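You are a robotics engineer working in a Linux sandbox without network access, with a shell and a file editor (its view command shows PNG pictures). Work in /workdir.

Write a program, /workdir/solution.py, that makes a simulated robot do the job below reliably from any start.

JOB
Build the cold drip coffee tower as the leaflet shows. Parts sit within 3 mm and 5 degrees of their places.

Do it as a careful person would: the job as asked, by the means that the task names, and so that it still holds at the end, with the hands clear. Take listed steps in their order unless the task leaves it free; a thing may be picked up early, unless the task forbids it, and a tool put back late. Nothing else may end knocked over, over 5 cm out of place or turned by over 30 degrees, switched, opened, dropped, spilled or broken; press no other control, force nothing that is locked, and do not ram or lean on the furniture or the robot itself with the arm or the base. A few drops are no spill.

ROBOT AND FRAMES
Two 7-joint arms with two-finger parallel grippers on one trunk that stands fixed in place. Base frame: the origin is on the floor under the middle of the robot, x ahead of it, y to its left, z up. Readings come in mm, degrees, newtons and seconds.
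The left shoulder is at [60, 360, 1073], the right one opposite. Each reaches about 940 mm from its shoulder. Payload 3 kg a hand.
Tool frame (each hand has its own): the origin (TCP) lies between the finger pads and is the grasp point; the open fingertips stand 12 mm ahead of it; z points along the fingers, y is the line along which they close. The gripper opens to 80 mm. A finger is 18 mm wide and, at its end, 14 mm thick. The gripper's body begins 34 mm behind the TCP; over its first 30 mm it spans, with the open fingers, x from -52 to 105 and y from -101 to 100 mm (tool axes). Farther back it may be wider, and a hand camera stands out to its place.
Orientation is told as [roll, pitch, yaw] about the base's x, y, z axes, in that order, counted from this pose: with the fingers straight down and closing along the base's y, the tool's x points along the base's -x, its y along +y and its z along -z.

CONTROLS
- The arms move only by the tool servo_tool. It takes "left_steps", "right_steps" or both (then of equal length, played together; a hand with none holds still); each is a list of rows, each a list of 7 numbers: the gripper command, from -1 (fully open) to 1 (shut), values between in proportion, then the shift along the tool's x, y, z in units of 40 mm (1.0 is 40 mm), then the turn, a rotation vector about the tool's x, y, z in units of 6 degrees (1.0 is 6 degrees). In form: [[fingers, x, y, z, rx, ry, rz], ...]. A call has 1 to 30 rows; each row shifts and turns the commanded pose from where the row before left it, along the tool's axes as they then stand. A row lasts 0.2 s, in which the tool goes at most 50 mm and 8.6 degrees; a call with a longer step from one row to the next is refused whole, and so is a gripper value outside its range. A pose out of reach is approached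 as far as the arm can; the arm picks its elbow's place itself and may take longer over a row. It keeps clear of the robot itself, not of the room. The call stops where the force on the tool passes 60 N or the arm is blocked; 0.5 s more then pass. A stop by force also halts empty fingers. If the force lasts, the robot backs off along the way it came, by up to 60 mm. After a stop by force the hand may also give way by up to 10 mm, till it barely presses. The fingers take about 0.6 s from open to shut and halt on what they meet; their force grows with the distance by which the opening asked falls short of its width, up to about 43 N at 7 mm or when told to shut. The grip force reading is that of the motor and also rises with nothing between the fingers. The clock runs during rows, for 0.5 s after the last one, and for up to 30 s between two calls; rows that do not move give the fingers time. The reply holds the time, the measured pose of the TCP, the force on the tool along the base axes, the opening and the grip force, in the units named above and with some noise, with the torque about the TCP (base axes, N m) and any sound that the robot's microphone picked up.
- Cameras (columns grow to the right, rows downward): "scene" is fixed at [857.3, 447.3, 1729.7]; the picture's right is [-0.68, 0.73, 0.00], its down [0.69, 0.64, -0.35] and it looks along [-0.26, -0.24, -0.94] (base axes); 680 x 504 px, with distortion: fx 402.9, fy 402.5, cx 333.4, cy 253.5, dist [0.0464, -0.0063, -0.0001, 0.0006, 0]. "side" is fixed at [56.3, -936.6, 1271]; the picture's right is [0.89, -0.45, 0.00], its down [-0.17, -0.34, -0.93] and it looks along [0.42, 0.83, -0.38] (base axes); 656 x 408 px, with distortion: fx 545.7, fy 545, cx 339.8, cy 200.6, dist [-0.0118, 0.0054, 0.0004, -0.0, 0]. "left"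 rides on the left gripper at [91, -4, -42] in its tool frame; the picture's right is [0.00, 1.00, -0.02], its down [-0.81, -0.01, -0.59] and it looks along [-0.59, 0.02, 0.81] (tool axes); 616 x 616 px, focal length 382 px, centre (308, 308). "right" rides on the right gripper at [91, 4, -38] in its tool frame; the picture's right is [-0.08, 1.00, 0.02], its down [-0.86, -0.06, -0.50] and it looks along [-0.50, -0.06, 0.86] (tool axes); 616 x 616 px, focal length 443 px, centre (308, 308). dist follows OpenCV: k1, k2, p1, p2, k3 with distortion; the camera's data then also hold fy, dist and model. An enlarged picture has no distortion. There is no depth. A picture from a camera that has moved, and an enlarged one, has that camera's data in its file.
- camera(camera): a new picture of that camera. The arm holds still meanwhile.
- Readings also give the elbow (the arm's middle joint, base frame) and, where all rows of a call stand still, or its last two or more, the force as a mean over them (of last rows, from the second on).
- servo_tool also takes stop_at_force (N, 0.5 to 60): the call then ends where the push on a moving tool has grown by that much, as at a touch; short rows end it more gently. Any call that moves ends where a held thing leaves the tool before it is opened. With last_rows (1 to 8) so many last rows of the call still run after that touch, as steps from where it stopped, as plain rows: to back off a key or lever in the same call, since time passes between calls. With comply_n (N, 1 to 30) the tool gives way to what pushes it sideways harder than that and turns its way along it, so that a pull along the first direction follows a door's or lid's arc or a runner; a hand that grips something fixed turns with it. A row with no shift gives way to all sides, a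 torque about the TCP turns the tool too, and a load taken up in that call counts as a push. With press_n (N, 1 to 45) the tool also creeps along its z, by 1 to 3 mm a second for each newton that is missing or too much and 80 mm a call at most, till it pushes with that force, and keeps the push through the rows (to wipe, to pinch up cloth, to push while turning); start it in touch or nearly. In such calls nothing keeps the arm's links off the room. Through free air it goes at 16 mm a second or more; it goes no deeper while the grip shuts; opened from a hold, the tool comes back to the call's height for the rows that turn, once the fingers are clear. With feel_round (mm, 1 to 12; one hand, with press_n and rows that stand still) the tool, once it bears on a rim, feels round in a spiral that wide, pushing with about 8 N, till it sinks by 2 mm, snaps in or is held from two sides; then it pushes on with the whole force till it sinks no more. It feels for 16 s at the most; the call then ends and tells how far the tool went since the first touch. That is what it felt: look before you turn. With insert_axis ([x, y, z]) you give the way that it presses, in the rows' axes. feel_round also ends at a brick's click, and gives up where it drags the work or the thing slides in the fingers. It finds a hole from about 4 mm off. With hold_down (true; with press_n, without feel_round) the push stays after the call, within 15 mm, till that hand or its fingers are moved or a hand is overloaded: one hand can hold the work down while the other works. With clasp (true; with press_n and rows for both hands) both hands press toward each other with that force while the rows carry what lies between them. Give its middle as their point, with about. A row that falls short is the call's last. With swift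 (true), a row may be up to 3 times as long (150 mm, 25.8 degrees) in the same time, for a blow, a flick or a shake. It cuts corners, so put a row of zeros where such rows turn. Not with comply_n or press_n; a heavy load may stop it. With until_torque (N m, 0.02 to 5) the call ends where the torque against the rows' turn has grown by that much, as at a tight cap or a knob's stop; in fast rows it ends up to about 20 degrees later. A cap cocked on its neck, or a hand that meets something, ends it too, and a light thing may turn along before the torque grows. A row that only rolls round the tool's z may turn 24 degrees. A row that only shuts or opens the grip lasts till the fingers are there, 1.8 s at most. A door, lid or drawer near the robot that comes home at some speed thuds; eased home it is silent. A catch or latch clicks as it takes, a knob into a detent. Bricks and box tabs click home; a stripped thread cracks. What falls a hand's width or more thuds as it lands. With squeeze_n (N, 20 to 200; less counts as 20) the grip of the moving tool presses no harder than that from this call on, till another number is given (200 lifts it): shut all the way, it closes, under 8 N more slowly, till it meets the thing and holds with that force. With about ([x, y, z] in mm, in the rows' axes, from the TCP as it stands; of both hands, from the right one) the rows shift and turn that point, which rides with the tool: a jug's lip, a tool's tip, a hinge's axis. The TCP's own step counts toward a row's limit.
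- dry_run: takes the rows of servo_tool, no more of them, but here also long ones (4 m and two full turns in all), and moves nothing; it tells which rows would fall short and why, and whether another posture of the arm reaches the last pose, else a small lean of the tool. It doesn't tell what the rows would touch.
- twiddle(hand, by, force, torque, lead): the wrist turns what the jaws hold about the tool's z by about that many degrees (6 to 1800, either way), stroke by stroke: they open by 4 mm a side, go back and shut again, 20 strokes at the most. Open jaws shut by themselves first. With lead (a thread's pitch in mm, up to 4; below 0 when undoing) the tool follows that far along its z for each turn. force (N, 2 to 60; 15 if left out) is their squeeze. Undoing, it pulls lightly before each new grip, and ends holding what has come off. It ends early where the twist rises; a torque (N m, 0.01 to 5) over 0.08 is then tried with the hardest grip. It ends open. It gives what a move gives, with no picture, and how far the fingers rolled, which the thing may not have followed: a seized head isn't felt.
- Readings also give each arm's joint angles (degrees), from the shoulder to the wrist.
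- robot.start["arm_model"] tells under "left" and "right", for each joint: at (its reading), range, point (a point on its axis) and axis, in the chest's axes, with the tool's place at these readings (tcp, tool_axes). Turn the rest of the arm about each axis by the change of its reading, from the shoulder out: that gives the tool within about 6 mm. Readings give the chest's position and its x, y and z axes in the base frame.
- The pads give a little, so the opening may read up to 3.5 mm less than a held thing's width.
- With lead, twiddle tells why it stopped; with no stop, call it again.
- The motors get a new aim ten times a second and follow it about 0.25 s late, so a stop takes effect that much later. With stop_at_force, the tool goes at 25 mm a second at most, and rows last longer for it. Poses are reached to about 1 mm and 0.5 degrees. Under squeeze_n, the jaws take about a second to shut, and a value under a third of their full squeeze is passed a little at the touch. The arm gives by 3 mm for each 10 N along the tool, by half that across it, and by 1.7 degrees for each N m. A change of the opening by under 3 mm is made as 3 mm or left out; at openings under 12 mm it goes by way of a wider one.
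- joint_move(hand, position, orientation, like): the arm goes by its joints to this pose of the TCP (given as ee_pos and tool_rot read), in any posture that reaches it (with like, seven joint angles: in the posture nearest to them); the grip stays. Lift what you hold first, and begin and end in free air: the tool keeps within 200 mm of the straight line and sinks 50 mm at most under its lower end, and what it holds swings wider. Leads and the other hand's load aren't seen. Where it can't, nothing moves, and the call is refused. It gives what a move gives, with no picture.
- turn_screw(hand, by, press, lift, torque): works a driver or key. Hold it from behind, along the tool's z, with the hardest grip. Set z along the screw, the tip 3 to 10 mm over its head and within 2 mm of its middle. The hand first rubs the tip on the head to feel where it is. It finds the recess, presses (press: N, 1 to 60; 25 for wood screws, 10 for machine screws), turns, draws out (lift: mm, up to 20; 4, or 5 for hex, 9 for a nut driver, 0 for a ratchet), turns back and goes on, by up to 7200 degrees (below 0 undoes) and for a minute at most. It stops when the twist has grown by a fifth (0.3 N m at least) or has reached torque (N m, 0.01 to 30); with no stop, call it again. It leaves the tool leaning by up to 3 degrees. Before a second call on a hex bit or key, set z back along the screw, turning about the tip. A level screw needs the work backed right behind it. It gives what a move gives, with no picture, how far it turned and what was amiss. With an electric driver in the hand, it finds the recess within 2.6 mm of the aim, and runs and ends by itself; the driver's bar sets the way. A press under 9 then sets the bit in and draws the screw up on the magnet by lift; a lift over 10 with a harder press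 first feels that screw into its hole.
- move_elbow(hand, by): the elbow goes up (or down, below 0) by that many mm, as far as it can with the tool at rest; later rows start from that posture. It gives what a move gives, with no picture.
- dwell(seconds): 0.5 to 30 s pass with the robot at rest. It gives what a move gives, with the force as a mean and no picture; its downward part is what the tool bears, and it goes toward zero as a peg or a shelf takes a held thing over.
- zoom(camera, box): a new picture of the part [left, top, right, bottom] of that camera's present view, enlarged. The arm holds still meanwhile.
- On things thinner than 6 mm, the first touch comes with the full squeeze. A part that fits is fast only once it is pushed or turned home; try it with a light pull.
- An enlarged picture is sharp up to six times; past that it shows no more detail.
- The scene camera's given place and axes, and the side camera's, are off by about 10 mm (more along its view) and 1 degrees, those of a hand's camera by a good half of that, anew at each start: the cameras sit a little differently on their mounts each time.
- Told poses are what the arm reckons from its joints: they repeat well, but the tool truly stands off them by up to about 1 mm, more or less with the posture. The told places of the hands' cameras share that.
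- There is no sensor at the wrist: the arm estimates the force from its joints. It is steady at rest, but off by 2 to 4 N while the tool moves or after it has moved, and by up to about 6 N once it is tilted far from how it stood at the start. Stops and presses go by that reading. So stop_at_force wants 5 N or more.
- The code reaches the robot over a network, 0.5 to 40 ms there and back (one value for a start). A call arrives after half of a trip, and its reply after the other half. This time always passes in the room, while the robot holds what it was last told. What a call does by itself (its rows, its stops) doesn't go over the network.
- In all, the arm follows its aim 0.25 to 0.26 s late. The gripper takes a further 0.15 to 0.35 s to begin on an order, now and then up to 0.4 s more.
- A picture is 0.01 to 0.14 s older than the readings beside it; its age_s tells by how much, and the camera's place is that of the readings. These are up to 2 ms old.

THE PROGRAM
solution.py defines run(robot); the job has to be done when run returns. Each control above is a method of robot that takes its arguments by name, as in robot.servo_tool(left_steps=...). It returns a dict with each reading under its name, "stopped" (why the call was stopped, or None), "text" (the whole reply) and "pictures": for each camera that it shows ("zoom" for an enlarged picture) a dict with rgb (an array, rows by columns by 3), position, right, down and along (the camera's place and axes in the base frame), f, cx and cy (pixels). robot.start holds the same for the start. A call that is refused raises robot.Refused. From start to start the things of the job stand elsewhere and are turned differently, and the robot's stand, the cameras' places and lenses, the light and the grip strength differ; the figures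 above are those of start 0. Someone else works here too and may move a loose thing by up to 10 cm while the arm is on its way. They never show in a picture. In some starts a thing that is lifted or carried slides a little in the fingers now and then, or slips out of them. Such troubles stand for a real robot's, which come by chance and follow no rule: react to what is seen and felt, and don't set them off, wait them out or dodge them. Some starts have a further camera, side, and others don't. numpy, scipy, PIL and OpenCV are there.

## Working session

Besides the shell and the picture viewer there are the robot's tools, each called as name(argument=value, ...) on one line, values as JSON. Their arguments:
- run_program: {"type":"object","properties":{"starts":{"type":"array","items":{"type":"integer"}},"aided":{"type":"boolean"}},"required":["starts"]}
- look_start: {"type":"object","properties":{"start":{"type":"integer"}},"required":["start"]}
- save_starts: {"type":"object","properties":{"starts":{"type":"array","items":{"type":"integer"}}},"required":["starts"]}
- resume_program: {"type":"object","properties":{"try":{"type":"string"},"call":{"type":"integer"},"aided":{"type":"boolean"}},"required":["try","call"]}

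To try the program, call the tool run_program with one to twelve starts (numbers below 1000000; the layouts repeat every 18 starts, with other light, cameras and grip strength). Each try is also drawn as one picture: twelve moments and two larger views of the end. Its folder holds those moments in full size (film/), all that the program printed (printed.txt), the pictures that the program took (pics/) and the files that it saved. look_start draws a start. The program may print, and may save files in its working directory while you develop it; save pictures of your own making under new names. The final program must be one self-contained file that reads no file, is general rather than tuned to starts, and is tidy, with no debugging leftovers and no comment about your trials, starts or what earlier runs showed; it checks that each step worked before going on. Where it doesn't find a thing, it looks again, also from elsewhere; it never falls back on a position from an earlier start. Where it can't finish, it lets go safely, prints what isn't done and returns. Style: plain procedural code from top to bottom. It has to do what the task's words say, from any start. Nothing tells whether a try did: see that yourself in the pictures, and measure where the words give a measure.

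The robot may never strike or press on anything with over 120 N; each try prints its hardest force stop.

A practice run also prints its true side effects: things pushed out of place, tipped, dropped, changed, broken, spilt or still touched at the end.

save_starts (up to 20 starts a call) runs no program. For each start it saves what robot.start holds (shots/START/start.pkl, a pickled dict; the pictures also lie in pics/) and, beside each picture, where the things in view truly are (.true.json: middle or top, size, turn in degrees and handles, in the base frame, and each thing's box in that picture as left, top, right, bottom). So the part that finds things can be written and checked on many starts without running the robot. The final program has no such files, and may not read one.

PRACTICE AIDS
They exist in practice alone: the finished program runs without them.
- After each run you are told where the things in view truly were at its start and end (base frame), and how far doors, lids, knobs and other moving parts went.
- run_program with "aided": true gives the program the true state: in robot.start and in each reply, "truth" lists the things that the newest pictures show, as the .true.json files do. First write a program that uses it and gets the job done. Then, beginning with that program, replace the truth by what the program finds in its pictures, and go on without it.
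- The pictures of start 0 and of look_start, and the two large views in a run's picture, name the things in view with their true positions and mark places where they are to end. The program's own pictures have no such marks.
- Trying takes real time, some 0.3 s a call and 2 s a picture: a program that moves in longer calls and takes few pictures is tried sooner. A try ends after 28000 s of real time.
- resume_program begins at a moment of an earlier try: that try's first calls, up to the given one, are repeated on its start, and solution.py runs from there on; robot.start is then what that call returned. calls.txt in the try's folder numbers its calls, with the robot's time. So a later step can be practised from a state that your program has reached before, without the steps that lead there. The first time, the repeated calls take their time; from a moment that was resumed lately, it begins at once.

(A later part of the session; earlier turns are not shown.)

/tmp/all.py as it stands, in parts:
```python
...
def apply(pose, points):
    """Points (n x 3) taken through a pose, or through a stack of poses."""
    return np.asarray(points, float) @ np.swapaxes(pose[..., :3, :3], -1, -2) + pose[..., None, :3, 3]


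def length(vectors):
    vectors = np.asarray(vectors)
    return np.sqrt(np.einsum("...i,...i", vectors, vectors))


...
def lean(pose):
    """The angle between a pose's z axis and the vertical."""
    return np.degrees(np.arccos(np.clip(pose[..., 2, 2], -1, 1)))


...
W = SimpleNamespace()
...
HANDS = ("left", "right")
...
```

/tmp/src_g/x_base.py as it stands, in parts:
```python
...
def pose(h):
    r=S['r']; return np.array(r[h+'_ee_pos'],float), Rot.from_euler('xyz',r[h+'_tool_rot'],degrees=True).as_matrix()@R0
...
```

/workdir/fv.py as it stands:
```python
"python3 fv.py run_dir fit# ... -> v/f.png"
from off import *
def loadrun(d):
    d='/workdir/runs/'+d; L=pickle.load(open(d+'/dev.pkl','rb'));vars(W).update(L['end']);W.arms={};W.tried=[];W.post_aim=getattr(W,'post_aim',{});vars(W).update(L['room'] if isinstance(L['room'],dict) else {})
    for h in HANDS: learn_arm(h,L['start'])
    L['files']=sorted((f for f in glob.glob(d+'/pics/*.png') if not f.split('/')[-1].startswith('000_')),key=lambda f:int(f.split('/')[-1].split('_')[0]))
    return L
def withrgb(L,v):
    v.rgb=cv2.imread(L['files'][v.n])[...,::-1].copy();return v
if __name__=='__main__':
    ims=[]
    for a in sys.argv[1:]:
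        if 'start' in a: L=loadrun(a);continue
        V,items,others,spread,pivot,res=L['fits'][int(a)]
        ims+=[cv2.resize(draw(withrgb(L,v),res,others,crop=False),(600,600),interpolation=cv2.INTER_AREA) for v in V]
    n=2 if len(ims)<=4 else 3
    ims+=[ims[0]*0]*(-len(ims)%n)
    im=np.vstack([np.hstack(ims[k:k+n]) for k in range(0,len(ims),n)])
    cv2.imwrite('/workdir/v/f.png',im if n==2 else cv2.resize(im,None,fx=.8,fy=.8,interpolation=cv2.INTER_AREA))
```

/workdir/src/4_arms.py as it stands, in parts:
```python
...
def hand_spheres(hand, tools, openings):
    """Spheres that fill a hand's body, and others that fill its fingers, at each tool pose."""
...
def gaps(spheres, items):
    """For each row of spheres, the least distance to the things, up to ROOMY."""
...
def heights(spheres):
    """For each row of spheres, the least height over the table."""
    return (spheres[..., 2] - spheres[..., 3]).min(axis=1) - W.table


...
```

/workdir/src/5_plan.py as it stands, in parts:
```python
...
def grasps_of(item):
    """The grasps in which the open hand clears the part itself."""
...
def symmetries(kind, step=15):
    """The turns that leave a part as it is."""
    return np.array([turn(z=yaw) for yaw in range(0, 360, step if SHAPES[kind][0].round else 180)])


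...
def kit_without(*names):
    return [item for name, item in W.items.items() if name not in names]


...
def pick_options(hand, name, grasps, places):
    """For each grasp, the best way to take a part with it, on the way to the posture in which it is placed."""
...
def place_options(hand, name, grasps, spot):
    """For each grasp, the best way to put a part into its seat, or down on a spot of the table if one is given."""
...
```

```bash
cd /workdir && cat src/4_arms.py && cat off.py
```

```text
# ---------------------------------------------------------------------------------------------
# The arms: reach, room and routes
# ---------------------------------------------------------------------------------------------

DOWN = frame(np.diag([-1.0, 1.0, -1.0]), 0.0)
EASY_POSTURE = np.array([10.0, 10.0, 0.0, 110.0, 0.0, 60.0, -45.0])
EASY_RANGE = np.array([110.0, 100.0, 90.0, 110.0, 160.0, 130.0, 260.0])
ROOMY = 40.0

CLUTTER_HEIGHT = 290.0
FLOOR_CELL = 10.0
FLOOR_PLAN = np.stack(np.mgrid[-100:1200:FLOOR_CELL, -900:1000:FLOOR_CELL], axis=-1)


def other(hand):
    return HANDS[1 - HANDS.index(hand)]


def tool_now(hand):
    rotation = Rotation.from_euler("xyz", W.reply[hand + "_tool_rot"], degrees=True).as_matrix()
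    return frame(rotation, W.reply[hand + "_ee_pos"]) @ DOWN @ sag(hand, angles_now(hand)[None])[0]


def angles_now(hand):
    return np.array(W.reply[hand + "_joint angles"], float)


def forward(hand, angles):
    """Tool poses, joint places and joint axes for rows of joint angles."""
    arm, count = W.arms[hand], len(angles)
    poses, points, axes = np.tile(arm.chest, (count, 1, 1)), np.empty((count, 7, 3)), np.empty((count, 7, 3))
    for joint, (point, axis) in enumerate(zip(arm.points, arm.axes)):
        points[:, joint], axes[:, joint] = poses[:, :3, :3] @ point + poses[:, :3, 3], poses[:, :3, :3] @ axis
        turned = Rotation.from_rotvec(np.outer(angles[:, joint] - arm.at[joint], axis), degrees=True)
        poses[:, :3, :3] = poses[:, :3, :3] @ turned.as_matrix()
        poses[:, :3, 3] = points[:, joint] - poses[:, :3, :3] @ point
    return poses @ arm.tool, points, axes


def tool_at(hand, angles):
    return forward(hand, angles[None])[0][0]


def is_at(hand, angles):
    tools, joints, _ = forward(hand, np.array([angles, angles_now(hand)]))
    return length(joints[0] - joints[1]).max() < 70 and length(tools[0, :, 3] - tools[1, :, 3]) + length(turn_between(*tools)) < 6


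def strain(hand, angles):
    """How awkward postures are: far from the easy one, or near a joint's limit."""
    spare = np.minimum(angles - W.arms[hand].low, W.arms[hand].high - angles)
    return (((angles - EASY_POSTURE) / EASY_RANGE) ** 2 + np.maximum(1 - spare / 15, 0) ** 2).sum(axis=-1)


def span(first, second):
    """How far postures are apart."""
    return length((first - second) * (1, 1, 1, 1, 0.6, 0.6, 0.4))


def pose_keys(poses, strains):
    return np.c_[(poses[:, :3, 3] - 200 * poses[:, :3, 2]) / 250, poses[:, :3, 2], 0.6 * poses[:, :3, 0], 0.3 * strains]


def learn_arm(hand, start):
    """Read an arm's model and draw a stock of postures from which to solve for poses."""
    model = start["arm_model"][hand]
    low, high = np.array(model["range"], float).T + [[8], [-8]]
    low[3] = 36.0
    arm = W.arms[hand] = SimpleNamespace(
        at=model["at"], low=low, high=high, points=np.array(model["point"]), axes=unit(np.array(model["axis"])),
        tool=frame(Rotation.from_matrix(np.transpose(model["tool_axes"])).as_matrix(), model["tcp"]),
        chest=frame(np.transpose(start["chest axes"]), start["chest position"]))
    stock = W.random.uniform(np.maximum(low, EASY_POSTURE - EASY_RANGE), np.minimum(high, EASY_POSTURE + EASY_RANGE),
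                             (120000, 7))
    poses = forward(hand, stock)[0]
    ahead = poses[:, 0, 3] > 300
    arm.stock, arm.index = stock[ahead], cKDTree(pose_keys(poses[ahead], strain(hand, stock[ahead])))


def solve(hand, tools, angles, ease=0.0):
    """Joint angles for tool poses, found from the given ones, and their strain (inf if out of reach)."""
    arm = W.arms[hand]
    for step in range(14 if ease else 7):
        poses, points, axes = forward(hand, angles)
        error = np.c_[(tools[:, :3, 3] - poses[:, :3, 3]) / 250,
                      np.cross(poses[:, :3, :3], tools[:, :3, :3], axis=1).sum(axis=2) / 2]
        slopes = np.concatenate([np.cross(axes, poses[:, None, :3, 3] - points) / 250, axes], axis=2)
        inward = np.clip(angles, arm.low + 15, arm.high - 15) - angles
        drift = np.radians(ease * (step < 9) * (inward + (EASY_POSTURE - angles) * (70 / EASY_RANGE) ** 2))
        needed = error[..., None] - slopes.swapaxes(1, 2) @ drift[..., None]
        change = (slopes @ np.linalg.solve(slopes.swapaxes(1, 2) @ slopes + 0.002 * np.eye(6), needed))[..., 0] + drift
        change /= np.maximum(1, abs(change).max(axis=1, keepdims=True) / 0.5)
        angles = np.clip(angles + np.degrees(change), arm.low, arm.high)
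    return angles, np.where(length(error) < 0.003, strain(hand, angles), np.inf)


def postures(hand, tools, count):
    """For each tool pose, so many solutions in a row, with their strain."""
    nearest = W.arms[hand].index.query(pose_keys(tools, np.zeros(len(tools))), count)[1]
    return solve(hand, np.repeat(tools, count, axis=0), W.arms[hand].stock[nearest.ravel()], ease=0.6)


def finger_things(side, opening):
    base = turn(z=90 - 90 * side) @ shift(y=opening / 2)
    return [thing([box(8.75, 7, -6, 12)], base @ shift(y=7)),
            thing([box(9.5, 4.5, -23, 0)], base @ shift(y=10, z=-5) @ turn(x=32)),
            thing([box(10.5, 7.5, -39, -24)], base @ shift(y=18.5))]


def wrist_things(hand):
    """A hand without its fingers, in its tool frame. The camera comes last."""
    return [thing([box(20, 100, -62, -34), box(31, 102, -142, -54), box(13.5, 18, -86, -43, x=-38.5),
                   drum(46, -290, -95)], np.eye(4)),
            thing([box(32, 8, -8, 8)], shift(58, 0, -84) @ turn(y=-18)),
            thing([box(20, 17, -42, 0, x=2)], shift(*W.told_mount[hand][:3, 3]))]


def spheres_in(items):
    """Spheres that fill things, as rows of x, y, z and radius."""
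    rows = []
    for item, solid in ((item, solid) for item in items for solid in item.solids):
        half = np.array([solid.a, solid.b, (solid.high - solid.low) / 2])
        free, spacing = half - half.min(), max(half.min(), 8.0)
        grid = np.array(list(itertools.product(*(np.linspace(-f, f, int(2 * f / spacing + 1.9)) for f in free))))
        if solid.round:
            grid[:, :2] *= np.minimum(1, free[0] / (length(grid[:, :2]) + 1e-9))[:, None]
        centres = apply(item.pose, grid + (solid.x, 0, solid.low + half[2]))
        rows.append(np.c_[centres, np.full(len(grid), half.min())])
    return np.vstack(rows)


def carried(poses, spheres):
    """Spheres taken along to each of a stack of poses."""
    return np.dstack([apply(poses, spheres[:, :3]), np.tile(spheres[:, 3], (len(poses), 1))])


def hand_spheres(hand, tools, openings):
    """Spheres that fill a hand's body, and others that fill its fingers, at each tool pose."""
    fingers = []
    for side in (-1, 1):
        fingers.append(carried(tools, spheres_in(finger_things(side, 0.0))))
        fingers[-1][..., :3] += (side * np.reshape(openings, (-1, 1)) / 2 * tools[:, :3, 1])[:, None]
    return carried(tools, spheres_in(wrist_things(hand))), np.hstack(fingers)


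def arm_spheres(hand, angles):
    """Spheres round the arm from the elbow to the wrist, for each posture."""
    tools, points, axes = forward(hand, angles)
    elbow, wrist, across = points[:, 3], points[:, 4], axes[:, 5] * -SIDES[hand]
    back = axes[:, 4] * np.sign(((elbow - wrist) * axes[:, 4]).sum(axis=1, keepdims=True))
    spheres = [(points[:, 2], 70), (elbow, 100), (tools[:, :3, 3] - 207 * tools[:, :3, 2], 54)]
    spheres += [(wrist + far * back, 60) for far in (0, 75, 150, 225, 300)]
    spheres += [(wrist + far * back + out * across, size) for far, out, size in ((0, 75, 58), (75, 85, 40), (150, 70, 40))]
    return np.stack([np.c_[centres, np.full(len(centres), size)] for centres, size in spheres], axis=1)


def robot_things(hand, tool, angles, opening):
    """An arm and its hand as things. The camera comes last."""
    links = [thing([drum(0.9 * size, -0.9 * size, 0.9 * size)], shift(*centre))
             for *centre, size in arm_spheres(hand, angles[None])[0]]
    own = finger_things(-1, opening) + finger_things(1, opening) + wrist_things(hand)
    return links + [moved(item, tool @ item.pose) for item in own]


def robot_now(hand):
    return robot_things(hand, tool_now(hand), angles_now(hand), W.reply[hand + "_gripper_width"])


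def gaps(spheres, items):
    """For each row of spheres, the least distance to the things, up to ROOMY."""
    flat = spheres.reshape(-1, 4)
    least, low, high = np.full(len(flat), ROOMY), flat.min(axis=0), flat.max(axis=0)
    for item in items:
        middle, radius = ball(item)
        if length(middle - np.clip(middle, low[:3], high[:3])) < radius + high[3] + ROOMY:
            near = np.flatnonzero(length(flat[:, :3] - middle) < radius + flat[:, 3] + least)
            local = (flat[near, :3] - item.pose[:3, 3]) @ item.pose[:3, :3]
            for solid in item.solids if len(near) else ():
                least[near] = np.minimum(least[near], solid_distance(solid, local) - flat[near, 3])
    return least.reshape(len(spheres), -1).min(axis=1)


def heights(spheres):
    """For each row of spheres, the least height over the table."""
    return (spheres[..., 2] - spheres[..., 3]).min(axis=1) - W.table


def tightness(gap, least):
    """The cost of a gap: endless below the least that will do, and fading as it widens."""
    return np.where(gap < least, np.inf, 14 / (np.clip(gap, least, ROOMY) - least + 3) - 14 / (ROOMY - least + 3))


def on_floor_plan(chart, points):
    """What a chart of the room says under points."""
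    cells = (points[..., :2] - FLOOR_PLAN[0, 0]) / FLOOR_CELL
    return ndimage.map_coordinates(chart, np.moveaxis(cells, -1, 0), order=1, mode="nearest")


def trespass(spheres):
    """The cost of reaching low into room where other things may stand, or are seen to stand."""
    cost, overhead = 0.0, spheres[..., 2] - W.table - CLUTTER_HEIGHT
    for chart, softness in ((W.to_doubt, 60), (W.to_clutter, 10)):
        spare = np.maximum(on_floor_plan(chart, spheres), overhead) - spheres[..., 3]
        cost = cost + np.maximum(20 - spare.min(axis=1), 0) / softness
    return cost


def peril(name, middles):
    """The cost of holding a part where it would fall far, miss the table or land on glass if it slipped."""
    over_glass = sum(np.maximum(1 - length(middles[..., :2] - item.pose[:2, 3]) / 130, 0)
                     for item in kit_without(name, *W.built) if any(solid.stuff == "glass" for solid in item.solids))
    fall = (middles[..., 2] - W.table) / 250
    return np.maximum(70 - on_floor_plan(W.inward, middles), 0) / 45 + fall * (1 + 2 * over_glass)


def judge_paths(hand, paths, openings, obstacles):
    """The cost of each short path of tool poses (inf if blocked or out of reach) and the joint angles at its end."""
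    costs, ends = np.zeros(len(paths)), np.zeros((len(paths), 7))
    shoulder = apply(W.arms[hand].chest, W.arms[hand].points[:1])
    costs[(length(paths[..., :3, 3] - 207 * paths[..., :3, 2] - shoulder) > 806).any(axis=1)] = np.inf
    for tools in paths.swapaxes(0, 1):
        live = np.flatnonzero(np.isfinite(costs))
        if not len(live):
            return costs, ends
        body, fingers = hand_spheres(hand, tools[live], openings[live])
        gap = np.minimum(gaps(np.hstack([body, fingers]), obstacles), heights(body) - 3)
        costs[live] = np.maximum(costs[live], tightness(np.where(heights(fingers) > 0, gap, 0), 0.5) + trespass(body))
    angles, worst = postures(hand, paths[live, 0], 3)
    for tools in paths[live].swapaxes(0, 1):
        before = angles
        angles, strains = solve(hand, np.repeat(tools, 3, axis=0), angles)
        links = arm_spheres(hand, angles)
        cramp = tightness(np.minimum(gaps(links, obstacles), heights(links)), 10) + trespass(links)
        worst = np.maximum(worst, strains + cramp + (abs(angles - before).max(axis=1) / 30) ** 2)
    best = 3 * np.arange(len(live)) + worst.reshape(-1, 3).argmin(axis=1)
    costs[live], ends[live] = costs[live] + worst[best], angles[best]
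    return costs, ends


def judge_postures(hand, angles, obstacles):
    """For each posture, the least gap round the arm and what it holds, and any other cost of passing through it."""
    tools = forward(hand, angles)[0]
    spheres, cost = [*hand_spheres(hand, tools, W.reply[hand + "_gripper_width"]), arm_spheres(hand, angles)], 0.0
    if hand in W.held:
        item, poses = W.items[W.held[hand].name], tools @ inverse(W.held[hand].pose)
        spheres.append(carried(poses, spheres_in([moved(item, np.eye(4))])))
        tipping = (lean(poses) / (12 if item.kind == "grounds glass" else 45)) ** 2 * item.solids[0].round
        cost = np.minimum(tipping, 8) + peril(W.held[hand].name, spheres[-1][..., :3].mean(axis=1))
    spheres = np.hstack(spheres)
    return np.minimum(gaps(spheres, obstacles), heights(spheres)), cost + trespass(spheres)


def stages(hand, first, last, obstacles):
    """The arm strays from the line of a long move, so a leg is cut the shorter the closer it passes to things."""
    gap = judge_postures(hand, np.linspace(first, last, 30), obstacles)[0].min()
    return np.linspace(first, last, int(span(first, last) / max(gap, 15)) + 2)[1:]


def find_route(hand, goal, obstacles):
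    """Postures through which the arm gets to the goal posture in straight, free moves. Empty if none is found."""
    ends = np.array([angles_now(hand), goal])
    shares = W.random.uniform(-0.15, 1.15, (200, 1)).clip(0, 1)
    between = ends[0] + shares * (ends[1] - ends[0])
    tools, (start, end) = forward(hand, between)[0], forward(hand, ends)[0]
    tools[:, :3, 3] = start[:3, 3] + shares * (end[:3, 3] - start[:3, 3])
    tools[:, :3, 3] += W.random.normal((-50, 0, 80), (75, 80, 80), (200, 3)) * W.random.uniform(0.2, 1.6, (200, 1))
    if hand in W.held and W.items[W.held[hand].name].solids[0].round:
        upright = Rotation.from_rotvec(np.cross((tools @ inverse(W.held[hand].pose))[:, :3, 2], UP))
        tools[:, :3, :3] = upright.as_matrix() @ tools[:, :3, :3]
    nodes = np.vstack([ends, solve(hand, tools, between)[0]])
    shortfalls = 6 - judge_postures(hand, ends, obstacles)[0]

    def risk_of(angles):
        """A gap may be narrow only close to an end at which it is so already."""
        gap, cost = judge_postures(hand, angles, obstacles)
        allowance = np.maximum(shortfalls - length(angles[:, None] - ends) * (0.5 + shortfalls.clip(0) / 30), 0)
        return cost + 3 * tightness(gap + allowance.max(axis=1), 3)

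    risks = risk_of(nodes)
    given = min(risks[:2].max(), 12.0)
    risks = np.r_[0, 0, np.maximum(risks[2:] - given / 2, 0)]
    spans = span(nodes[:, None], nodes)
    costs, checked = 0.4 + spans / 100 + np.maximum.outer(risks, risks), np.zeros(spans.shape, bool)
    for _ in range(250):
        previous = dijkstra(costs, indices=1, return_predecessors=True)[1]
        if previous[0] < 0:
            break
        route = [0]
        while route[-1] != 1:
            route.append(previous[route[-1]])
        legs = [leg for leg in zip(route, route[1:]) if not checked[leg]]
        if not legs:
            return [stop for a, b in zip(route, route[1:]) for stop in stages(hand, nodes[a], nodes[b], obstacles)]
        for a, b in legs:
            leg = np.linspace(nodes[a], nodes[b], int(spans[a, b] / 2.5) + 3)
            risk = risk_of(leg)
            peak = max(risk.max() - max(min(risk[k], 12.0) * (node < 2) for k, node in ((0, a), (-1, b))), 0)
            costs[a, b] = costs[b, a] = 0.4 + spans[a, b] / 100 * (1 + risk.mean()) + 2 * peak
            checked[a, b] = checked[b, a] = True
            # Legs that pass close to the worst of this one are likely to be bad as well.
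            to_worst = span(nodes, np.average(leg, axis=0, weights=np.clip(risk, 0.1, 20) ** 4))
            costs += ~checked * min(peak / 4, 1) * np.exp((spans - np.add.outer(to_worst, to_worst)) / 4)
        costs[~checked] *= 1.02
    return []


import glob,pickle,time,sys
import tools
from tools import truth,mont
exec(compile(''.join(open(f).read() for f in sorted(glob.glob('/workdir/src/[0-9]_*.py'))),'/tmp/all.py','exec'))
open('/tmp/all.py','w').write(''.join(open(f).read() for f in sorted(glob.glob('/workdir/src/[0-9]_*.py'))))
np.set_printoptions(suppress=True,precision=2,linewidth=200,legacy='1.25')
NAMES={'base':'tower base','upright':'tower upright','carafe':'glass carafe'}
def boot(s):
    st=W.reply=pickle.load(open(f'/workdir/shots/{s}/start.pkl','rb'));W.arms={};W.held={};W.table=0;W.post_aim={};W.tried=[]
    W.random=np.random.default_rng(0);W.trim={h:np.zeros(13) for h in HANDS}
    for h in HANDS: learn_arm(h,st)
    W.told_mount={h:inverse(tool_now(h))@camera_pose(st['pictures'][h]) for h in HANDS}
def load(s):
    boot(s);V=[]
    for l in pickle.load(open(f'/workdir/runs/00{8 if s==5 else 7}_start{s}/log.pkl','rb')):
        if l['tag']=='over': W.reply=l['r'];V.append(make_view(l['pic'],l['h']))
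    return V
def draw(view,items,others=(),k=2,crop=True,gain=None):
    e=expected_edges(view,items,others)
    im=np.clip(view.rgb[...,::-1]*(gain or 150/W.white[view.camera].mean()),0,255).astype(np.uint8)
    lo,hi=np.zeros(2,int),np.array(im.shape[1::-1])
    if crop and len(e.points):
        c=(e.pixels.min(0)+e.pixels.max(0))/2;r=np.ptp(e.pixels,axis=0).max()/2+14
        lo=np.maximum(c-r,0).astype(int);hi=np.minimum(c+r,hi).astype(int)
    im=im[lo[1]:hi[1],lo[0]:hi[0]];k=900/max(im.shape[:2]);im=cv2.resize(im,None,fx=k,fy=k,interpolation=cv2.INTER_CUBIC)
    if len(e.points):
        o,c=edge_offsets(edge_strengths(view,e,6))
        for p,oo,cc in zip(e.pixels,o,c):
            cv2.circle(im,tuple(np.rint((p-lo+.5)*k-.5).astype(int).tolist()),2,(0,255,0) if cc and abs(oo)<1.5 else (0,0,255),-1)
    return im
STARTS=[0,1,2,3,5,6,8,10,11,12,14,15,16]
def sv(s):
    w,V,things,pts=pickle.load(open(f'/tmp/sv{s}.pkl','rb'));vars(W).update(w);return V,things,pts
```

```bash
cd /workdir && cat src/6_moves.py src/7_sight.py
```

```text
# ---------------------------------------------------------------------------------------------
# Moving and looking
# ---------------------------------------------------------------------------------------------

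class Setback(Exception):
    """A step went wrong in a way that another attempt may mend."""


def command(control, **arguments):
    """Run a control, keep its readings and move held parts along. Tells whether it was stopped."""
    W.reply = getattr(W.robot, control)(**arguments)
    stopped = W.reply["stopped"] or ""
    for hand, hold in W.held.items():
        W.items[hold.name] = moved(W.items[hold.name], tool_now(hand) @ inverse(hold.pose))
        if W.reply[hand + "_gripper_width"] < 1 or "left the tool" in stopped:
            raise Setback(f"the {W.held.pop(hand).name} slipped out of the fingers")
    return bool(stopped) or "leant on" in W.reply["text"]


def set_opening(hand, opening):
    W.grip[hand] = float(np.clip(1 - opening / 40, -1, 1))
    command("servo_tool", **{hand + "_steps": [[W.grip[hand], 0, 0, 0, 0, 0, 0]] * 4})


def glide(hand, target, step=12.0, force=None):
    """Move the tool straight to a pose, by so much a row. Tells whether it met something on the way."""
    start = tool_now(hand)
    way, spin = target[:3, 3] - start[:3, 3], turn_between(start, target)
    count = int(max(length(way) / step, length(spin) / 2)) + 1
    rows = [np.r_[W.grip[hand], way @ (start @ turn(*spin * k / count))[:3, :3] / count / 40, spin / count / 6].tolist()
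            for k in range(count)]
    guard = {"stop_at_force": force} if force else {}
    return any(command("servo_tool", **{hand + "_steps": rows[k:k + 30]}, **guard) for k in range(0, count, 30))


def settle(hand, target):
    """Bring the tool exactly to a pose close by. The joints stick and slip, so each correction is a partial one."""
    for _ in range(6):
        tool = tool_now(hand)
        way, spin = target[:3, 3] - tool[:3, 3], turn_between(tool, target)
        if length(way * (1, 1, 0.4)) < 0.3 and length(spin) < 0.2:
            break
        share = 1.0 if length(way) > 1.2 or length(spin) > 0.7 else 0.6
        glide(hand, shift(*share * way) @ tool @ turn(*share * spin), 4)


def feel_down(hand):
    """Press a held part lightly on the rim on which it has landed, and feel round for the opening."""
    command("servo_tool", **{hand + "_steps": [[W.grip[hand], 0, 0, 0, 0, 0, 0]] * 5}, press_n=8, feel_round=4,
            insert_axis=(-UP @ tool_now(hand)[:3, :3]).tolist())


def swing(hand, angles, halvings=3):
    """Move an arm by its joints to a posture, in shorter stages where the robot refuses. Tells whether it was stopped."""
    tool = tool_at(hand, angles)
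    with warnings.catch_warnings():
        warnings.simplefilter("ignore")  # At a pitch of 90 degrees, any split between roll and yaw will do.
        orientation = Rotation.from_matrix((tool @ DOWN)[:3, :3]).as_euler("xyz", degrees=True)
    try:
        return command("joint_move", hand=hand, position=tool[:3, 3].tolist(), orientation=orientation.tolist(),
                       like=angles.tolist())
    except W.robot.Refused:
        if not halvings:
            return glide(hand, tool, 5, force=10)
        return any(swing(hand, stage, halvings - 1) for stage in ((angles_now(hand) + angles) / 2, angles))


def travel(hand, goal):
    """Take an arm through free air to a posture."""
    obstacles = surroundings(*(hold.name for hold in W.held.values() if hold.hand == hand)) + robot_now(other(hand))
    for _ in range(5):
        if is_at(hand, goal):
            return
        for angles in find_route(hand, goal, obstacles):
            before = angles_now(hand)
            if swing(hand, angles):
                swing(hand, before)
                raise Setback("the arm was stopped on its way")
    raise Setback("there is no free route")


def look(camera, spot=None, radius=None):
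    """A view from a camera: all that it sees, or enlarged to a sphere round a spot."""
    lens, whole = W.lens[camera], spot is None
    size = np.array(lens["rgb"].shape[1::-1])
    if not whole:
        local = apply(inverse(tool_now(camera) @ mount(camera) if camera in HANDS else W.scene), [spot])[0]
        local[2] = max(local[2], 1)
        half = max(lens["f"] * radius * length(local) / local[2] ** 2, size[0] / 12)
        middle = np.clip(lens["f"] * local[:2] / local[2] + (lens["cx"], lens["cy"]), half, size - half)
        whole = half > 0.45 * size.min()
    if whole and camera in HANDS:
        return make_view(W.robot.camera(camera=camera)["pictures"][camera], camera)
    corners = np.r_[0, 0, size] if whole else np.r_[middle - half, middle + half].astype(int)
    return make_view(W.robot.zoom(camera=camera, box=corners.tolist())["pictures"]["zoom"], camera)


def viewpoint(hand, eyes, spot, dislike, obstacles):
    """The best posture in which a hand's camera looks from one of the eye points at a spot, or None."""
    along = unit(spot - eyes)
    right = unit(np.cross(W.random.normal(size=eyes.shape), along))
    cameras = np.array([frame(np.c_[x, np.cross(z, x), z], eye) for x, z, eye in zip(right, along, eyes)])
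    tools = cameras @ turn(x=-6) @ inverse(mount(hand))
    costs, angles = judge_paths(hand, tools[:, None], np.full(len(tools), 80.0), obstacles)
    costs = costs + dislike(tools[:, :3, 3])
    return angles[costs.argmin()] if np.isfinite(costs.min()) else None


def choose_posts():
    """For each hand, a posture out of the way from which it watches the tower."""
    tower = W.items["base"].pose[:3, 3] + 170 * UP
    for hand, side in zip(HANDS, (1, -1)):
        def in_the_way(places):
            return (np.maximum(380 - length((places - tower)[:, :2]), 0) / 40 + np.maximum(places[:, 0] - 380, 0) / 100
                    + np.maximum(330 - side * places[:, 1], 0) / 100)

        eyes = W.random.uniform((280, 220, W.table + 280), (500, 440, W.table + 480), (400, 3)) * (1, side, 1)
        W.post[hand] = viewpoint(hand, eyes, tower, in_the_way, surroundings())


def room_limits():
    """The robot's own stand, and the left side of the room beyond the kit: a wall, a door and its lever."""
    wall = shift(400, max(530, 150 + max(ball(item)[0][1] for item in W.items.values())))
    stand = [thing([drum(110, 600, 1180)], shift(60, side * 360)) for side in (-1, 1)]
    return stand + [thing([box(90, 120, 0, 1900), box(190, 520, 0, 760)], shift()),
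                    *(thing([box(900, 100, 0, 2000)], wall @ turn(z=skew) @ shift(y=100)) for skew in (0, 6)),
                    thing([box(130, 60, 190, 380)], wall @ shift(z=W.table))]


# ---------------------------------------------------------------------------------------------
# Keeping track of where things are
# ---------------------------------------------------------------------------------------------

# The left hand's survey poses, which the right hand mirrors: x, y, height, roll, pitch and yaw.
SURVEY = [(540, 300, 0, 0, 5, 15), (690, 300, -20, 5, 14, 0), (670, 280, -30, 15, 0, -65),
          (540, 70, 0, 0, -18, 0), (620, 80, -20, 0, 12, 0), (620, -10, -30, -20, 0, 55)]

# How far a part may have moved in the fingers, and the share of its edges from which a thing counts as seen.
PLAY = [1.6, 0.5, 1.6, 0.8, 2.5, 0.8]
SEEN = 0.35


def swing_to(hand, position, orientation):
    tool = frame(Rotation.from_euler("xyz", orientation, degrees=True).as_matrix(), position) @ DOWN
    angles = angles_now(hand)[None]
    for _ in range(2):
        angles = solve(hand, tool[None], angles, ease=0.3)[0]
    swing(hand, angles[0])


def aim_scene_camera():
    """Find the table's colour in the scene camera, and that camera's true pose from the parts that it shows."""
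    parts = kit_without()
    middles = np.array([ball(item)[0] for item in parts])
    view = look("scene")
    table = W.random.dirichlet(np.full(len(parts), 0.2), (60, 60)) @ middles
    colours, seen = plan_layers([view], on_level(table[..., :2], W.table), lambda view: view.rgb)
    W.white["scene"] = np.median(colours[seen > 0], axis=0)
    pivot = shift(*middles.mean(axis=0))
    for spread in ([14, 14, 12, 0.3, 0.3, 0.8], [3, 3, 8, 0.8, 0.8, 0.3]):
        seen = max((fit([view], parts, [], spread, pivot) for _ in range(2)), key=lambda result: result.share)
        W.scene = view.pose = inverse(motion_of(seen.change, pivot)) @ view.pose


def aim_post_camera(hand):
    """Find from the parts that it shows how a hand's camera is truly aimed at its post."""
    view = look(hand)
    seen = fit([view], kit_without(), [], [1, 1, 1, 0.4, 0.4, 0.3], view.pose)
    W.post_aim[hand] = inverse(motion_of(seen.change * (seen.share > SEEN), view.pose))


def distance_to(mask):
    """Signed distances on the floor plan to the marked cells."""
    if not mask.any():
        return np.full(mask.shape, 1000.0)
    return FLOOR_CELL * (ndimage.distance_transform_edt(~mask) - ndimage.distance_transform_edt(mask))


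def chart_room(views):
    """Chart the patch that the kit covers, the doubtful room beside and behind it, and any coloured clutter."""
    kit, ground = kit_without(), on_level(FLOOR_PLAN, W.table + 50)
    edges = np.vstack([apply(item.pose, outline(solid, UP, 10)[0]) for item in kit for solid in item.solids])[:, :2]
    rim = ConvexHull(edges).equations
    W.inward = -(FLOOR_PLAN @ rim[:, :2].T + rim[:, 2]).max(axis=2)
    furnished = FLOOR_PLAN[..., 0] > edges[:, 0].min()
    front = np.cumsum(W.inward > 0, axis=0) < (W.inward > 0).any(axis=0)
    W.to_doubt = distance_to(furnished & ~front & (W.inward < -50))
    layers, seen = plan_layers(views, ground)
    for view, free in zip(views, seen):
        eye = view.pose[:3, 3]
        bare = (render(kit + W.fixtures, eye, unit(ground.reshape(-1, 3) - eye))[1] == 1).all(axis=1)
        free *= ndimage.binary_erosion(bare.reshape(free.shape))
    coloured = plan_picture(length(layers[..., 1:]) > 0.14 + 0.3 * layers[..., 0], seen) > 0.5
    W.to_clutter = distance_to(furnished & ~front & ndimage.binary_opening(coloured, np.ones((2, 2))))


def survey():
    """Look over the table with both hands, and find the kit and what stands round it. Lists the parts in doubt."""
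    height, views = np.mean([tool_now(hand)[2, 3] for hand in HANDS]) + 90, []
    swing_to("right", (400, -330, height), (0, 0, 0))
    for hand, side in SIDES.items():
        set_opening(hand, 54)
        for x, y, z, roll, pitch, yaw in SURVEY:
            swing_to(hand, (x, 80 + side * y, height + z), (side * roll, pitch, side * yaw))
            command("dwell", seconds=0.6)
            views.append(look(hand))
        swing_to(hand, (400, side * 330, height), (0, 0, 0))
    marks = calibrate(views)
    find_table(views)
    measure_kit(views)
    W.fixtures = [find_leaflet(marks)]
    doubtful = []
    for name in ["base", *UPRIGHTS, "pale shelf", "dark shelf", "valve holder", "tank lid", "grounds glass",
                 "water tank", "carafe", "shower screen"]:
        kind = "upright" if name in UPRIGHTS else name
        seen = locate(views, kind, kit_without(), RESTS[kind][0])
        W.items[name] = seen.items[0]
        if seen.share < SEEN:
            doubtful.append(name)
    W.items["drip valve"] = part("drip valve", W.items["valve holder"].pose @ shift(z=4 * W.tall))
    chart_room(views)
    W.fixtures += room_limits()
    choose_posts()
    for hand in HANDS:
        travel(hand, W.post[hand])
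    command("dwell", seconds=0.6)
    aim_scene_camera()
    for hand in HANDS:
        aim_post_camera(hand)
    return doubtful


def misfit(name, pose):
    """How far a part's middle is from where it would be in a pose, and by what angle it is turned from it."""
    item = W.items[name]
    angle = lean(inverse(pose) @ item.pose) if item.solids[0].round else length(turn_between(pose, item.pose))
    return length(ball(item)[0] - ball(moved(item, pose))[0]), angle


def correct(names, motion):
    """Move what is believed of things."""
    W.items.update({name: moved(W.items[name], motion @ W.items[name].pose) for name in names})
    for hand, hold in W.held.items():
        hold.pose = inverse(W.items[hold.name].pose) @ tool_now(hand)


def refit(views, name, spread, pivot=None, beyond=0.0):
    """Set a part where the views show it, if that is beyond so much from where it was. Tells whether they do."""
    seen = best_fit(views, [W.items[name]], kit_without(name), spread, pivot)
    if seen.share > SEEN and max(misfit(name, seen.items[0].pose)) >= beyond:
        correct([name], seen.items[0].pose @ inverse(W.items[name].pose))
    return seen.share > SEEN


def is_missed(fits):
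    """Whether views that should show a thing plainly do not."""
    counts = [seen.count for seen in fits]
    return sum(counts) > 80 and np.average([seen.share for seen in fits], weights=counts) < SEEN


def sight_joint(name, hand):
    """Measure a part against the tower with all three cameras.

    Each camera is a little off, so a view is trusted mainly for how the two lie to each other in it.
    """
    item, step = W.items[name], STEPS[W.items[name].kind]
    gate = seat_of(name) @ shift(z=step.gates[-1] * W.tall * (over_seat(name) > 8))
    middle, across = ball(item)[0], max(max(solid.a, solid.b) for solid in item.solids)
    spot, radius = (middle + gate[:3, 3]) / 2, length(middle - gate[:3, 3]) / 2 + max(across, 35) + 30
    views = [look(camera, spot, radius) for camera in (hand, other(hand), "scene")]
    pivot, play = (tool_now(hand), PLAY) if hand in W.held else (shift(*middle), [2.5] * 6)
    refit(views, name, play, pivot, beyond=3)
    mates = [key for key in W.built if W.items[key].kind in step.mates and key != name]
    normal, pull = np.diag(np.r_[2, 2, 0.7, 0.01, 0.01, 1.5, play, [0.7] * 3, [2.0] * 6] ** -2.0), np.zeros(21)
    pull[2] = normal[2, 2] * (W.table - W.items["base"].pose[2, 3])
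    for body, (label, names, centre, spread) in enumerate((("tower", mates, gate, [3, 3, 2, 0, 0, 1.5]),
                                                           (name, [name], pivot, [2.2, 2.2, 2.2, 1.5, 1.5, 1]))):
        fits = [fit([view], [W.items[key] for key in names], kit_without(*names), spread, centre) for view in views]
        if is_missed(fits) and not (body and hand in W.held):
            raise Setback(f"the {label} is not where it should be")
        for number in np.flatnonzero([seen.share > SEEN and seen.count > 15 for seen in fits]):
            seen, mix = fits[number], np.eye(6, 21, 6 * body)
            mix[:3, 12 + 3 * number:15 + 3 * number] = centre[:3, :3].T
            ray = np.r_[(inverse(centre) @ views[number].pose)[:3, 3], 0, 0, 0]
            doubt = np.eye(6) * (0.2 / seen.share) ** 2 + np.outer(ray, ray) * 0.012 ** 2
            soften = mix.T @ np.linalg.inv(np.eye(6) + seen.normal[:6, :6] @ doubt)
            normal, pull = normal + soften @ seen.normal[:6, :6] @ mix, pull + soften @ seen.pull[:6]
    change = np.linalg.solve(normal, pull)
    correct([key for key in W.built if key != name], motion_of(change[:6], gate))
    correct([name], motion_of(change[6:12], pivot))


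def sight_tower():
    """Set the tower where the free cameras show it, and list the parts of it that they miss in their places."""
    stand_back()
    base = W.items["base"]
    views = [look(camera, base.pose[:3, 3] + 150 * UP, 240) for camera in (*HANDS, "scene") if camera not in W.held]
    seen = best_fit(views, [W.items[name] for name in W.built], kit_without(*W.built), sliding("base", 3, 2))
    if seen.share > SEEN:
        correct(W.built, seen.items[0].pose @ inverse(base.pose))
    return [name for name in W.built
            if is_missed([fit([view], [W.items[name]], kit_without(name), [1.2] * 6) for view in views])]


def stand_back():
    """Take the empty hands to their posts, and open them so that their cameras see past the fingers."""
    for hand in sorted(HANDS, key=lambda hand: -tool_now(hand)[2, 3]):
        if hand not in W.held:
            travel(hand, W.post[hand])
            set_opening(hand, 80)


def look_at(spot, earlier):
    """A view of a spot by an empty hand, from a side from which the earlier views do not show it."""
    hand = max((hand for hand in HANDS if hand not in W.held), key=lambda hand: SIDES[hand] * (spot[1] - 50))
    if not W.held:
        travel(other(hand), W.post[other(hand)])
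    eyes = spot + W.random.uniform(260, 340, (300, 1)) * unit(W.random.normal((-0.3, 0, 1), (0.45, 0.55, 0), (300, 3)))
    sides, obstacles = unit(eyes - spot), surroundings() + robot_now(other(hand))
    stale = sum(np.exp(-4 * length(sides - unit(view.pose[:3, 3] - spot)) ** 2) for view in earlier)
    in_front = [item for item in obstacles if length(ball(item)[0] - spot) > 20]
    hidden = np.isfinite(render(in_front, spot + 10 * UP, sides)[0])
    angles = viewpoint(hand, eyes, spot, lambda places: 4 * stale + 6 * hidden, obstacles)
    if angles is not None:
        travel(hand, angles)
        command("dwell", seconds=0.5)
    return look(hand)


def squared(name, item):
    """A part in the pose, of those that look alike, that is nearest to its seat's or has a level y axis."""
    if item.solids[0].round and 20 < lean(item.pose) < 160:
        level = unit(np.cross(UP, item.pose[:3, 2]))
        return moved(item, frame(np.c_[np.cross(level, item.pose[:3, 2]), level, item.pose[:3, 2]], item.pose[:3, 3]))
    return moved(item, min(item.pose @ symmetries(item.kind, 1), key=lambda pose: length(turn_between(seat_of(name), pose))))


def likeliest(views, name, guesses):
    """The best fit of a part near one of the guessed poses or anywhere on the table, perhaps leaning on something."""
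    item, others = W.items[name], kit_without(name)
    starts = [locate(views, item.kind, others, side) for side in RESTS[item.kind]]
    starts += [fit(views, [moved(item, pose)], others, [spread] * 6) for pose in guesses for spread in (2, 8)]
    fits = [fit(views, start.items, others, [1.5] * 6) for start in starts]
    return max(fits, key=merit)


def search(name):
    """Look for a part round where it was last, and then all over the table, until it is clearly seen."""
    item, found, views = W.items[name], W.items[name], [look("scene")]
    guesses = [item.pose, seat_of(name)] if name in ORDER else [item.pose]
    guesses += [W.items["valve holder"].pose @ shift(z=4 * W.tall)] * (name == "drip valve")
    spots = [ball(item)[0][:2]] * 2 + [W.random.choice(FLOOR_PLAN[W.inward > 0]) for _ in range(5)]
    for spot in spots:
        views.append(look_at(np.r_[spot, W.table + 20], views))
        found = likeliest(views[:1] + views[1:][-3:], name, guesses + [found.pose]).items[0]
        views.append(look_at(ball(found)[0], views))
        seen = likeliest(views[:1] + views[-2:], name, guesses + [found.pose])
        if seen.share > 0.5 and seen.count > 60 and length(ball(seen.items[0])[0] - ball(found)[0]) < 80:
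            pose = squared(name, seen.items[0]).pose if name in ORDER else seen.items[0].pose
            return correct(W.built if name == "base" else [name], pose @ inverse(item.pose))
        found = seen.items[0]
    raise Setback(f"the {name} is nowhere to be seen")
```

```bash
cd /workdir && export OMP_NUM_THREADS=1 && grep -v "swing\|fit#\|check\|opening" runs/034_start124/dev.txt | head -40 | cut -c1-220; cat > t20.py <<'EOF'
from fv import *
L=loadrun('034_start124')
name='shower screen'
for k,v in W.items.items(): print(k, v.pose[:3,3], round(lean(v.pose),1))
print(W.table,W.wide,W.tall,W.built)
f=W.fixtures[0];print(f.pose,[vars(s) for s in f.solids])
item=W.items[name]
G=grasps_of(item);print(len(G))
for hand in HANDS:
    pl=place_options(hand,name,G,None)
    pk=pick_options(hand,name,G,pl)
    print(hand,[round(p.cost,1) for p in pl],[round(p.cost,1) for p in pk])
    turns=symmetries(item.kind)
    for g in G:
        tools=item.pose@turns@g.pose
        body,fing=hand_spheres(hand,tools,np.full(len(tools),16.))
        S=np.hstack([body,fing])
        shoulder = apply(W.arms[hand].chest, W.arms[hand].points[:1])
        r=length(tools[:,:3,3]-207*tools[:,:3,2]-shoulder)
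        gl=gaps(S,[f]);gk=gaps(S,kit_without(name));h=heights(body)
        print(round(lean(g.pose)),'reach',r.min().round(),r.max().round(),'leaflet ok',(gl>.5).sum(),'kit ok',(gk>.5).sum(),'h',h.max().round(1),'all',((gl>.5)&(gk>.5)&(h>3)&(r<806)).sum(), 'best gl',gl[(gk>.5)&(r<806)].max() if ((gk>.5)&(r<806)).any() else None)
EOF
python3 t20.py
```

```text
   locate base 0.92 2069
   locate upright 0.99 656
   locate upright 0.97 993
   locate pale shelf 0.97 1242
   locate dark shelf 0.69 1688
   locate valve holder 0.87 857
   locate tank lid 0.75 573
   locate grounds glass 0.89 1467
   locate water tank 0.73 1917
   locate carafe 0.61 858
   locate shower screen 0.59 634
SURVEY table 842.0 wide 0.990 tall 1.132 {'base': [770.0, 203.0], 'first up': [671.0, 485.0], 'second u': [679.0, 383.0], 'pale she': [868.0, 426.0], 'dark she': [596.0, 110.0], 'valve ho': [834.0, -46.0], 'tank lid': [6
PICK shower screen r[-1,0,36 t30 v w6]15.5 t 87.7 state 0 call 47
   glide r 126.0 pick [ 13.4   2.9 -50.9] left [-1.   0.4 -0.9] 0.3 dF [ 1.7 -0.7  0.4] w 16.0 
   glide r 129.0 pick [-14.4  -2.4  50. ] left [0.8 0.1 0.1] 0.4 dF [-0.5 -0.7 -1.4] w 16.0 
Setback: the shower screen is not where it was
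   LIKELIEST#0 shower screen ['s22', 'r23'] sh 0.66 n 154 [ 956.4 -113.7  857.4] lean 0 ([956.0, -114.0, 856.0], 0)
   LIKELIEST#1 shower screen ['s22', 'r23', 'r24'] sh 0.67 n 262 [ 956.6 -113.8  857.3] lean 0 ([956.0, -114.0, 856.0], 0)
PICK first upright l[9,0,108 t75 ^ w59]2.4 t 179.2 state 1 call 87
   glide l 190.4 pick [ -6.9  -1.3 -54.2] left [-0.8  0.5  0.1] 0.2 dF [ 1.3 -1.2  0.3] w 67.0 
   glide l 193.9 pick [ -3.   -0.2 -26.2] left [-0.2  1.2  0.5] 0.3 dF [-0.6  0.5  0.6] w 67.0 
   grip first upright 59.4 58.8 33.9 True
   glide l 198.6 pick [ 0.  0. 50.] left [-0.4 -0.8 -0.4] 0.1 dF [-0.5 -0.2 -0.4] w 58.8 
PLACE first upright l[9,0,108 t75 ^ w59]1.3 t 198.6 state 2 call 98
   joint [-77.1  -2.5  75.3] -> [-79.4  -2.6  74.7] lean 0.2
   glide l 211.2 line_up [ 77.1  18.2 -48.1] left [ 0.4 -1.4 -0.3] 0.3 dF [-1.4 -1.3 -0.9] w 58.8 
   joint [-0.4  1.9 26.9] -> [ 0.   2.3 26.8] lean 0.3
   glide l 221.9 enter [  0.    0.  -12.4] left [ 0.4  0.  -0. ] 0.0 dF [ 1.5 -2.7  0.8] w 58.8 
   glide l 223.2 insert [  0.    0.  -11.6] left [ 0.3 -0.1  0.9] 0.1 dF [-1.2  1.5  1.1] w 58.8 
   glide l 226.1 insert [ 0.3 -0.1 -8.1] left [ 0.9  0.7 -5.7] 0.4 dF [0.4 0.4 0.8] w 58.8 HIT
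   joint [-1.  -0.4 -0.3] -> [ 0.5 -0.2  0.1] lean 0.2
  before release first upright off [ 0.1 -0.3  0.1] ang 0.2 ('TRUE err', array([ 1.3, -0.2,  2.4]), 'tilt', 0, 'foot 7.1')
   glide l 231.7 let_go [-76.1 -14.5  30. ] left [-0.3 -0.4  0.1] 0.1 dF [ 1.1 -0.1 -3.1] w 64.7 
   joint [ 0.5 -0.2  0.1] -> [0.1 0.1 0.1] lean 0.1
  after release first upright off [-0.1 -0.   0.1] ang 0.2 ('TRUE err', array([1.7, 0.3, 2.5]), 'tilt', 0, 'foot 7.1')
PICK second upright l[9,0,108 t75 ^ w59]1.3 t 231.7 state 3 call 127
   glide l 243.5 pick [ -6.7   0.8 -54.4] left [-0.8  0.2  0.1] 0.3 dF [-1.1 -1.3  1.8] w 67.9 
   glide l 247.0 pick [ -3.1   0.4 -26.3] left [0.5 0.7 0.3] 0.4 dF [ 1.6  0.8 -1.2] w 67.9 
   grip second upright 59.4 58.8 34.7 True
   glide l 251.9 pick [ 0.  0. 50.] left [-0.1 -0.6 -0. ] 0.0 dF [-0.3 -0.2 -1.2] w 58.8 
base [766.76 202.28 841.82] 0.0
first upright [823.14 213.16 850.43] 0.0
second upright [710.39 191.4  850.42] 0.0
pale shelf [766.76 202.27 980.22] 0.0
dark shelf [595.52 110.23 841.96] 0.0
valve holder [834.12 -46.44 841.96] 0.0
tank lid [ 685.9  -141.28  841.39] 0.0
grounds glass [766.76 202.27 982.49] 0.0
water tank [696.7  -50.46 841.39] 0.0
carafe [766.76 202.28 868.53] 0.0
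shower screen [ 955.18 -112.15  835.55] 10.2
drip valve [834.12 -46.44 846.48] 0.0
841.955469939057 0.989917884386816 1.1316598281820331 ['base', 'first upright', 'second upright', 'carafe', 'pale shelf', 'grounds glass']
[[  0.85   0.03   0.53 983.21]
 [ -0.03   1.    -0.02 159.45]
 [ -0.53   0.     0.85 949.61]
 [  0.     0.     0.     1.  ]] [{'round': False, 'a': 50, 'b': 238.84975501545705, 'low': -162.6634620155146, 'high': 211.99325426263545, 'stuff': None, 'holes': (), 'x': 50, 'bevel': 0.0}]
13
left [inf, inf, 6.2, 4.4, inf, 3.7, inf, inf, inf, 4.7, 6.3, inf, inf] [inf, inf, inf, inf, inf, inf, inf, inf, inf, inf, inf, inf, inf]
90 reach 830.0 1247.0 leaflet ok 9 kit ok 15 h -73.6 all 0 best gl None
105 reach 837.0 1240.0 leaflet ok 10 kit ok 18 h -47.5 all 0 best gl None
120 reach 861.0 1222.0 leaflet ok 9 kit ok 20 h -18.4 all 0 best gl None
135 reach 900.0 1193.0 leaflet ok 9 kit ok 21 h 11.8 all 0 best gl None
150 reach 947.0 1154.0 leaflet ok 8 kit ok 24 h 41.0 all 0 best gl None
165 reach 1001.0 1107.0 leaflet ok 6 kit ok 24 h 61.2 all 0 best gl None
180 reach 1055.0 1055.0 leaflet ok 0 kit ok 24 h 58.6 all 0 best gl None
165 reach 1001.0 1107.0 leaflet ok 1 kit ok 24 h 61.2 all 0 best gl None
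150 reach 947.0 1154.0 leaflet ok 4 kit ok 24 h 56.5 all 0 best gl None
135 reach 900.0 1193.0 leaflet ok 9 kit ok 23 h 40.3 all 0 best gl None
120 reach 861.0 1222.0 leaflet ok 9 kit ok 21 h 21.5 all 0 best gl None
105 reach 837.0 1240.0 leaflet ok 10 kit ok 18 h 1.2 all 0 best gl None
90 reach 830.0 1247.0 leaflet ok 9 kit ok 15 h -19.1 all 0 best gl None
right [inf, inf, inf, inf, inf, inf, inf, inf, inf, inf, inf, inf, inf] [inf, inf, inf, inf, inf, inf, inf, inf, inf, inf, inf, inf, inf]
90 reach 747.0 1165.0 leaflet ok 9 kit ok 15 h -75.1 all 0 best gl 16.08048170673726
105 reach 751.0 1156.0 leaflet ok 10 kit ok 18 h -48.4 all 0 best gl 16.190081589608553
120 reach 772.0 1135.0 leaflet ok 9 kit ok 20 h -18.7 all 0 best gl 16.115685776043392
135 reach 808.0 1104.0 leaflet ok 9 kit ok 21 h 12.1 all 0 best gl None
150 reach 855.0 1063.0 leaflet ok 8 kit ok 24 h 42.0 all 0 best gl None
165 reach 908.0 1015.0 leaflet ok 6 kit ok 24 h 61.2 all 0 best gl None
180 reach 962.0 962.0 leaflet ok 0 kit ok 24 h 58.6 all 0 best gl None
165 reach 908.0 1015.0 leaflet ok 1 kit ok 24 h 61.2 all 0 best gl None
150 reach 855.0 1063.0 leaflet ok 4 kit ok 24 h 56.5 all 0 best gl None
135 reach 808.0 1104.0 leaflet ok 9 kit ok 23 h 40.3 all 0 best gl None
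120 reach 772.0 1135.0 leaflet ok 9 kit ok 21 h 21.5 all 4 best gl 16.11568577604345
105 reach 751.0 1156.0 leaflet ok 10 kit ok 18 h 1.2 all 0 best gl 16.190081589608553
90 reach 747.0 1165.0 leaflet ok 9 kit ok 15 h -19.1 all 0 best gl 16.080481706737316
```

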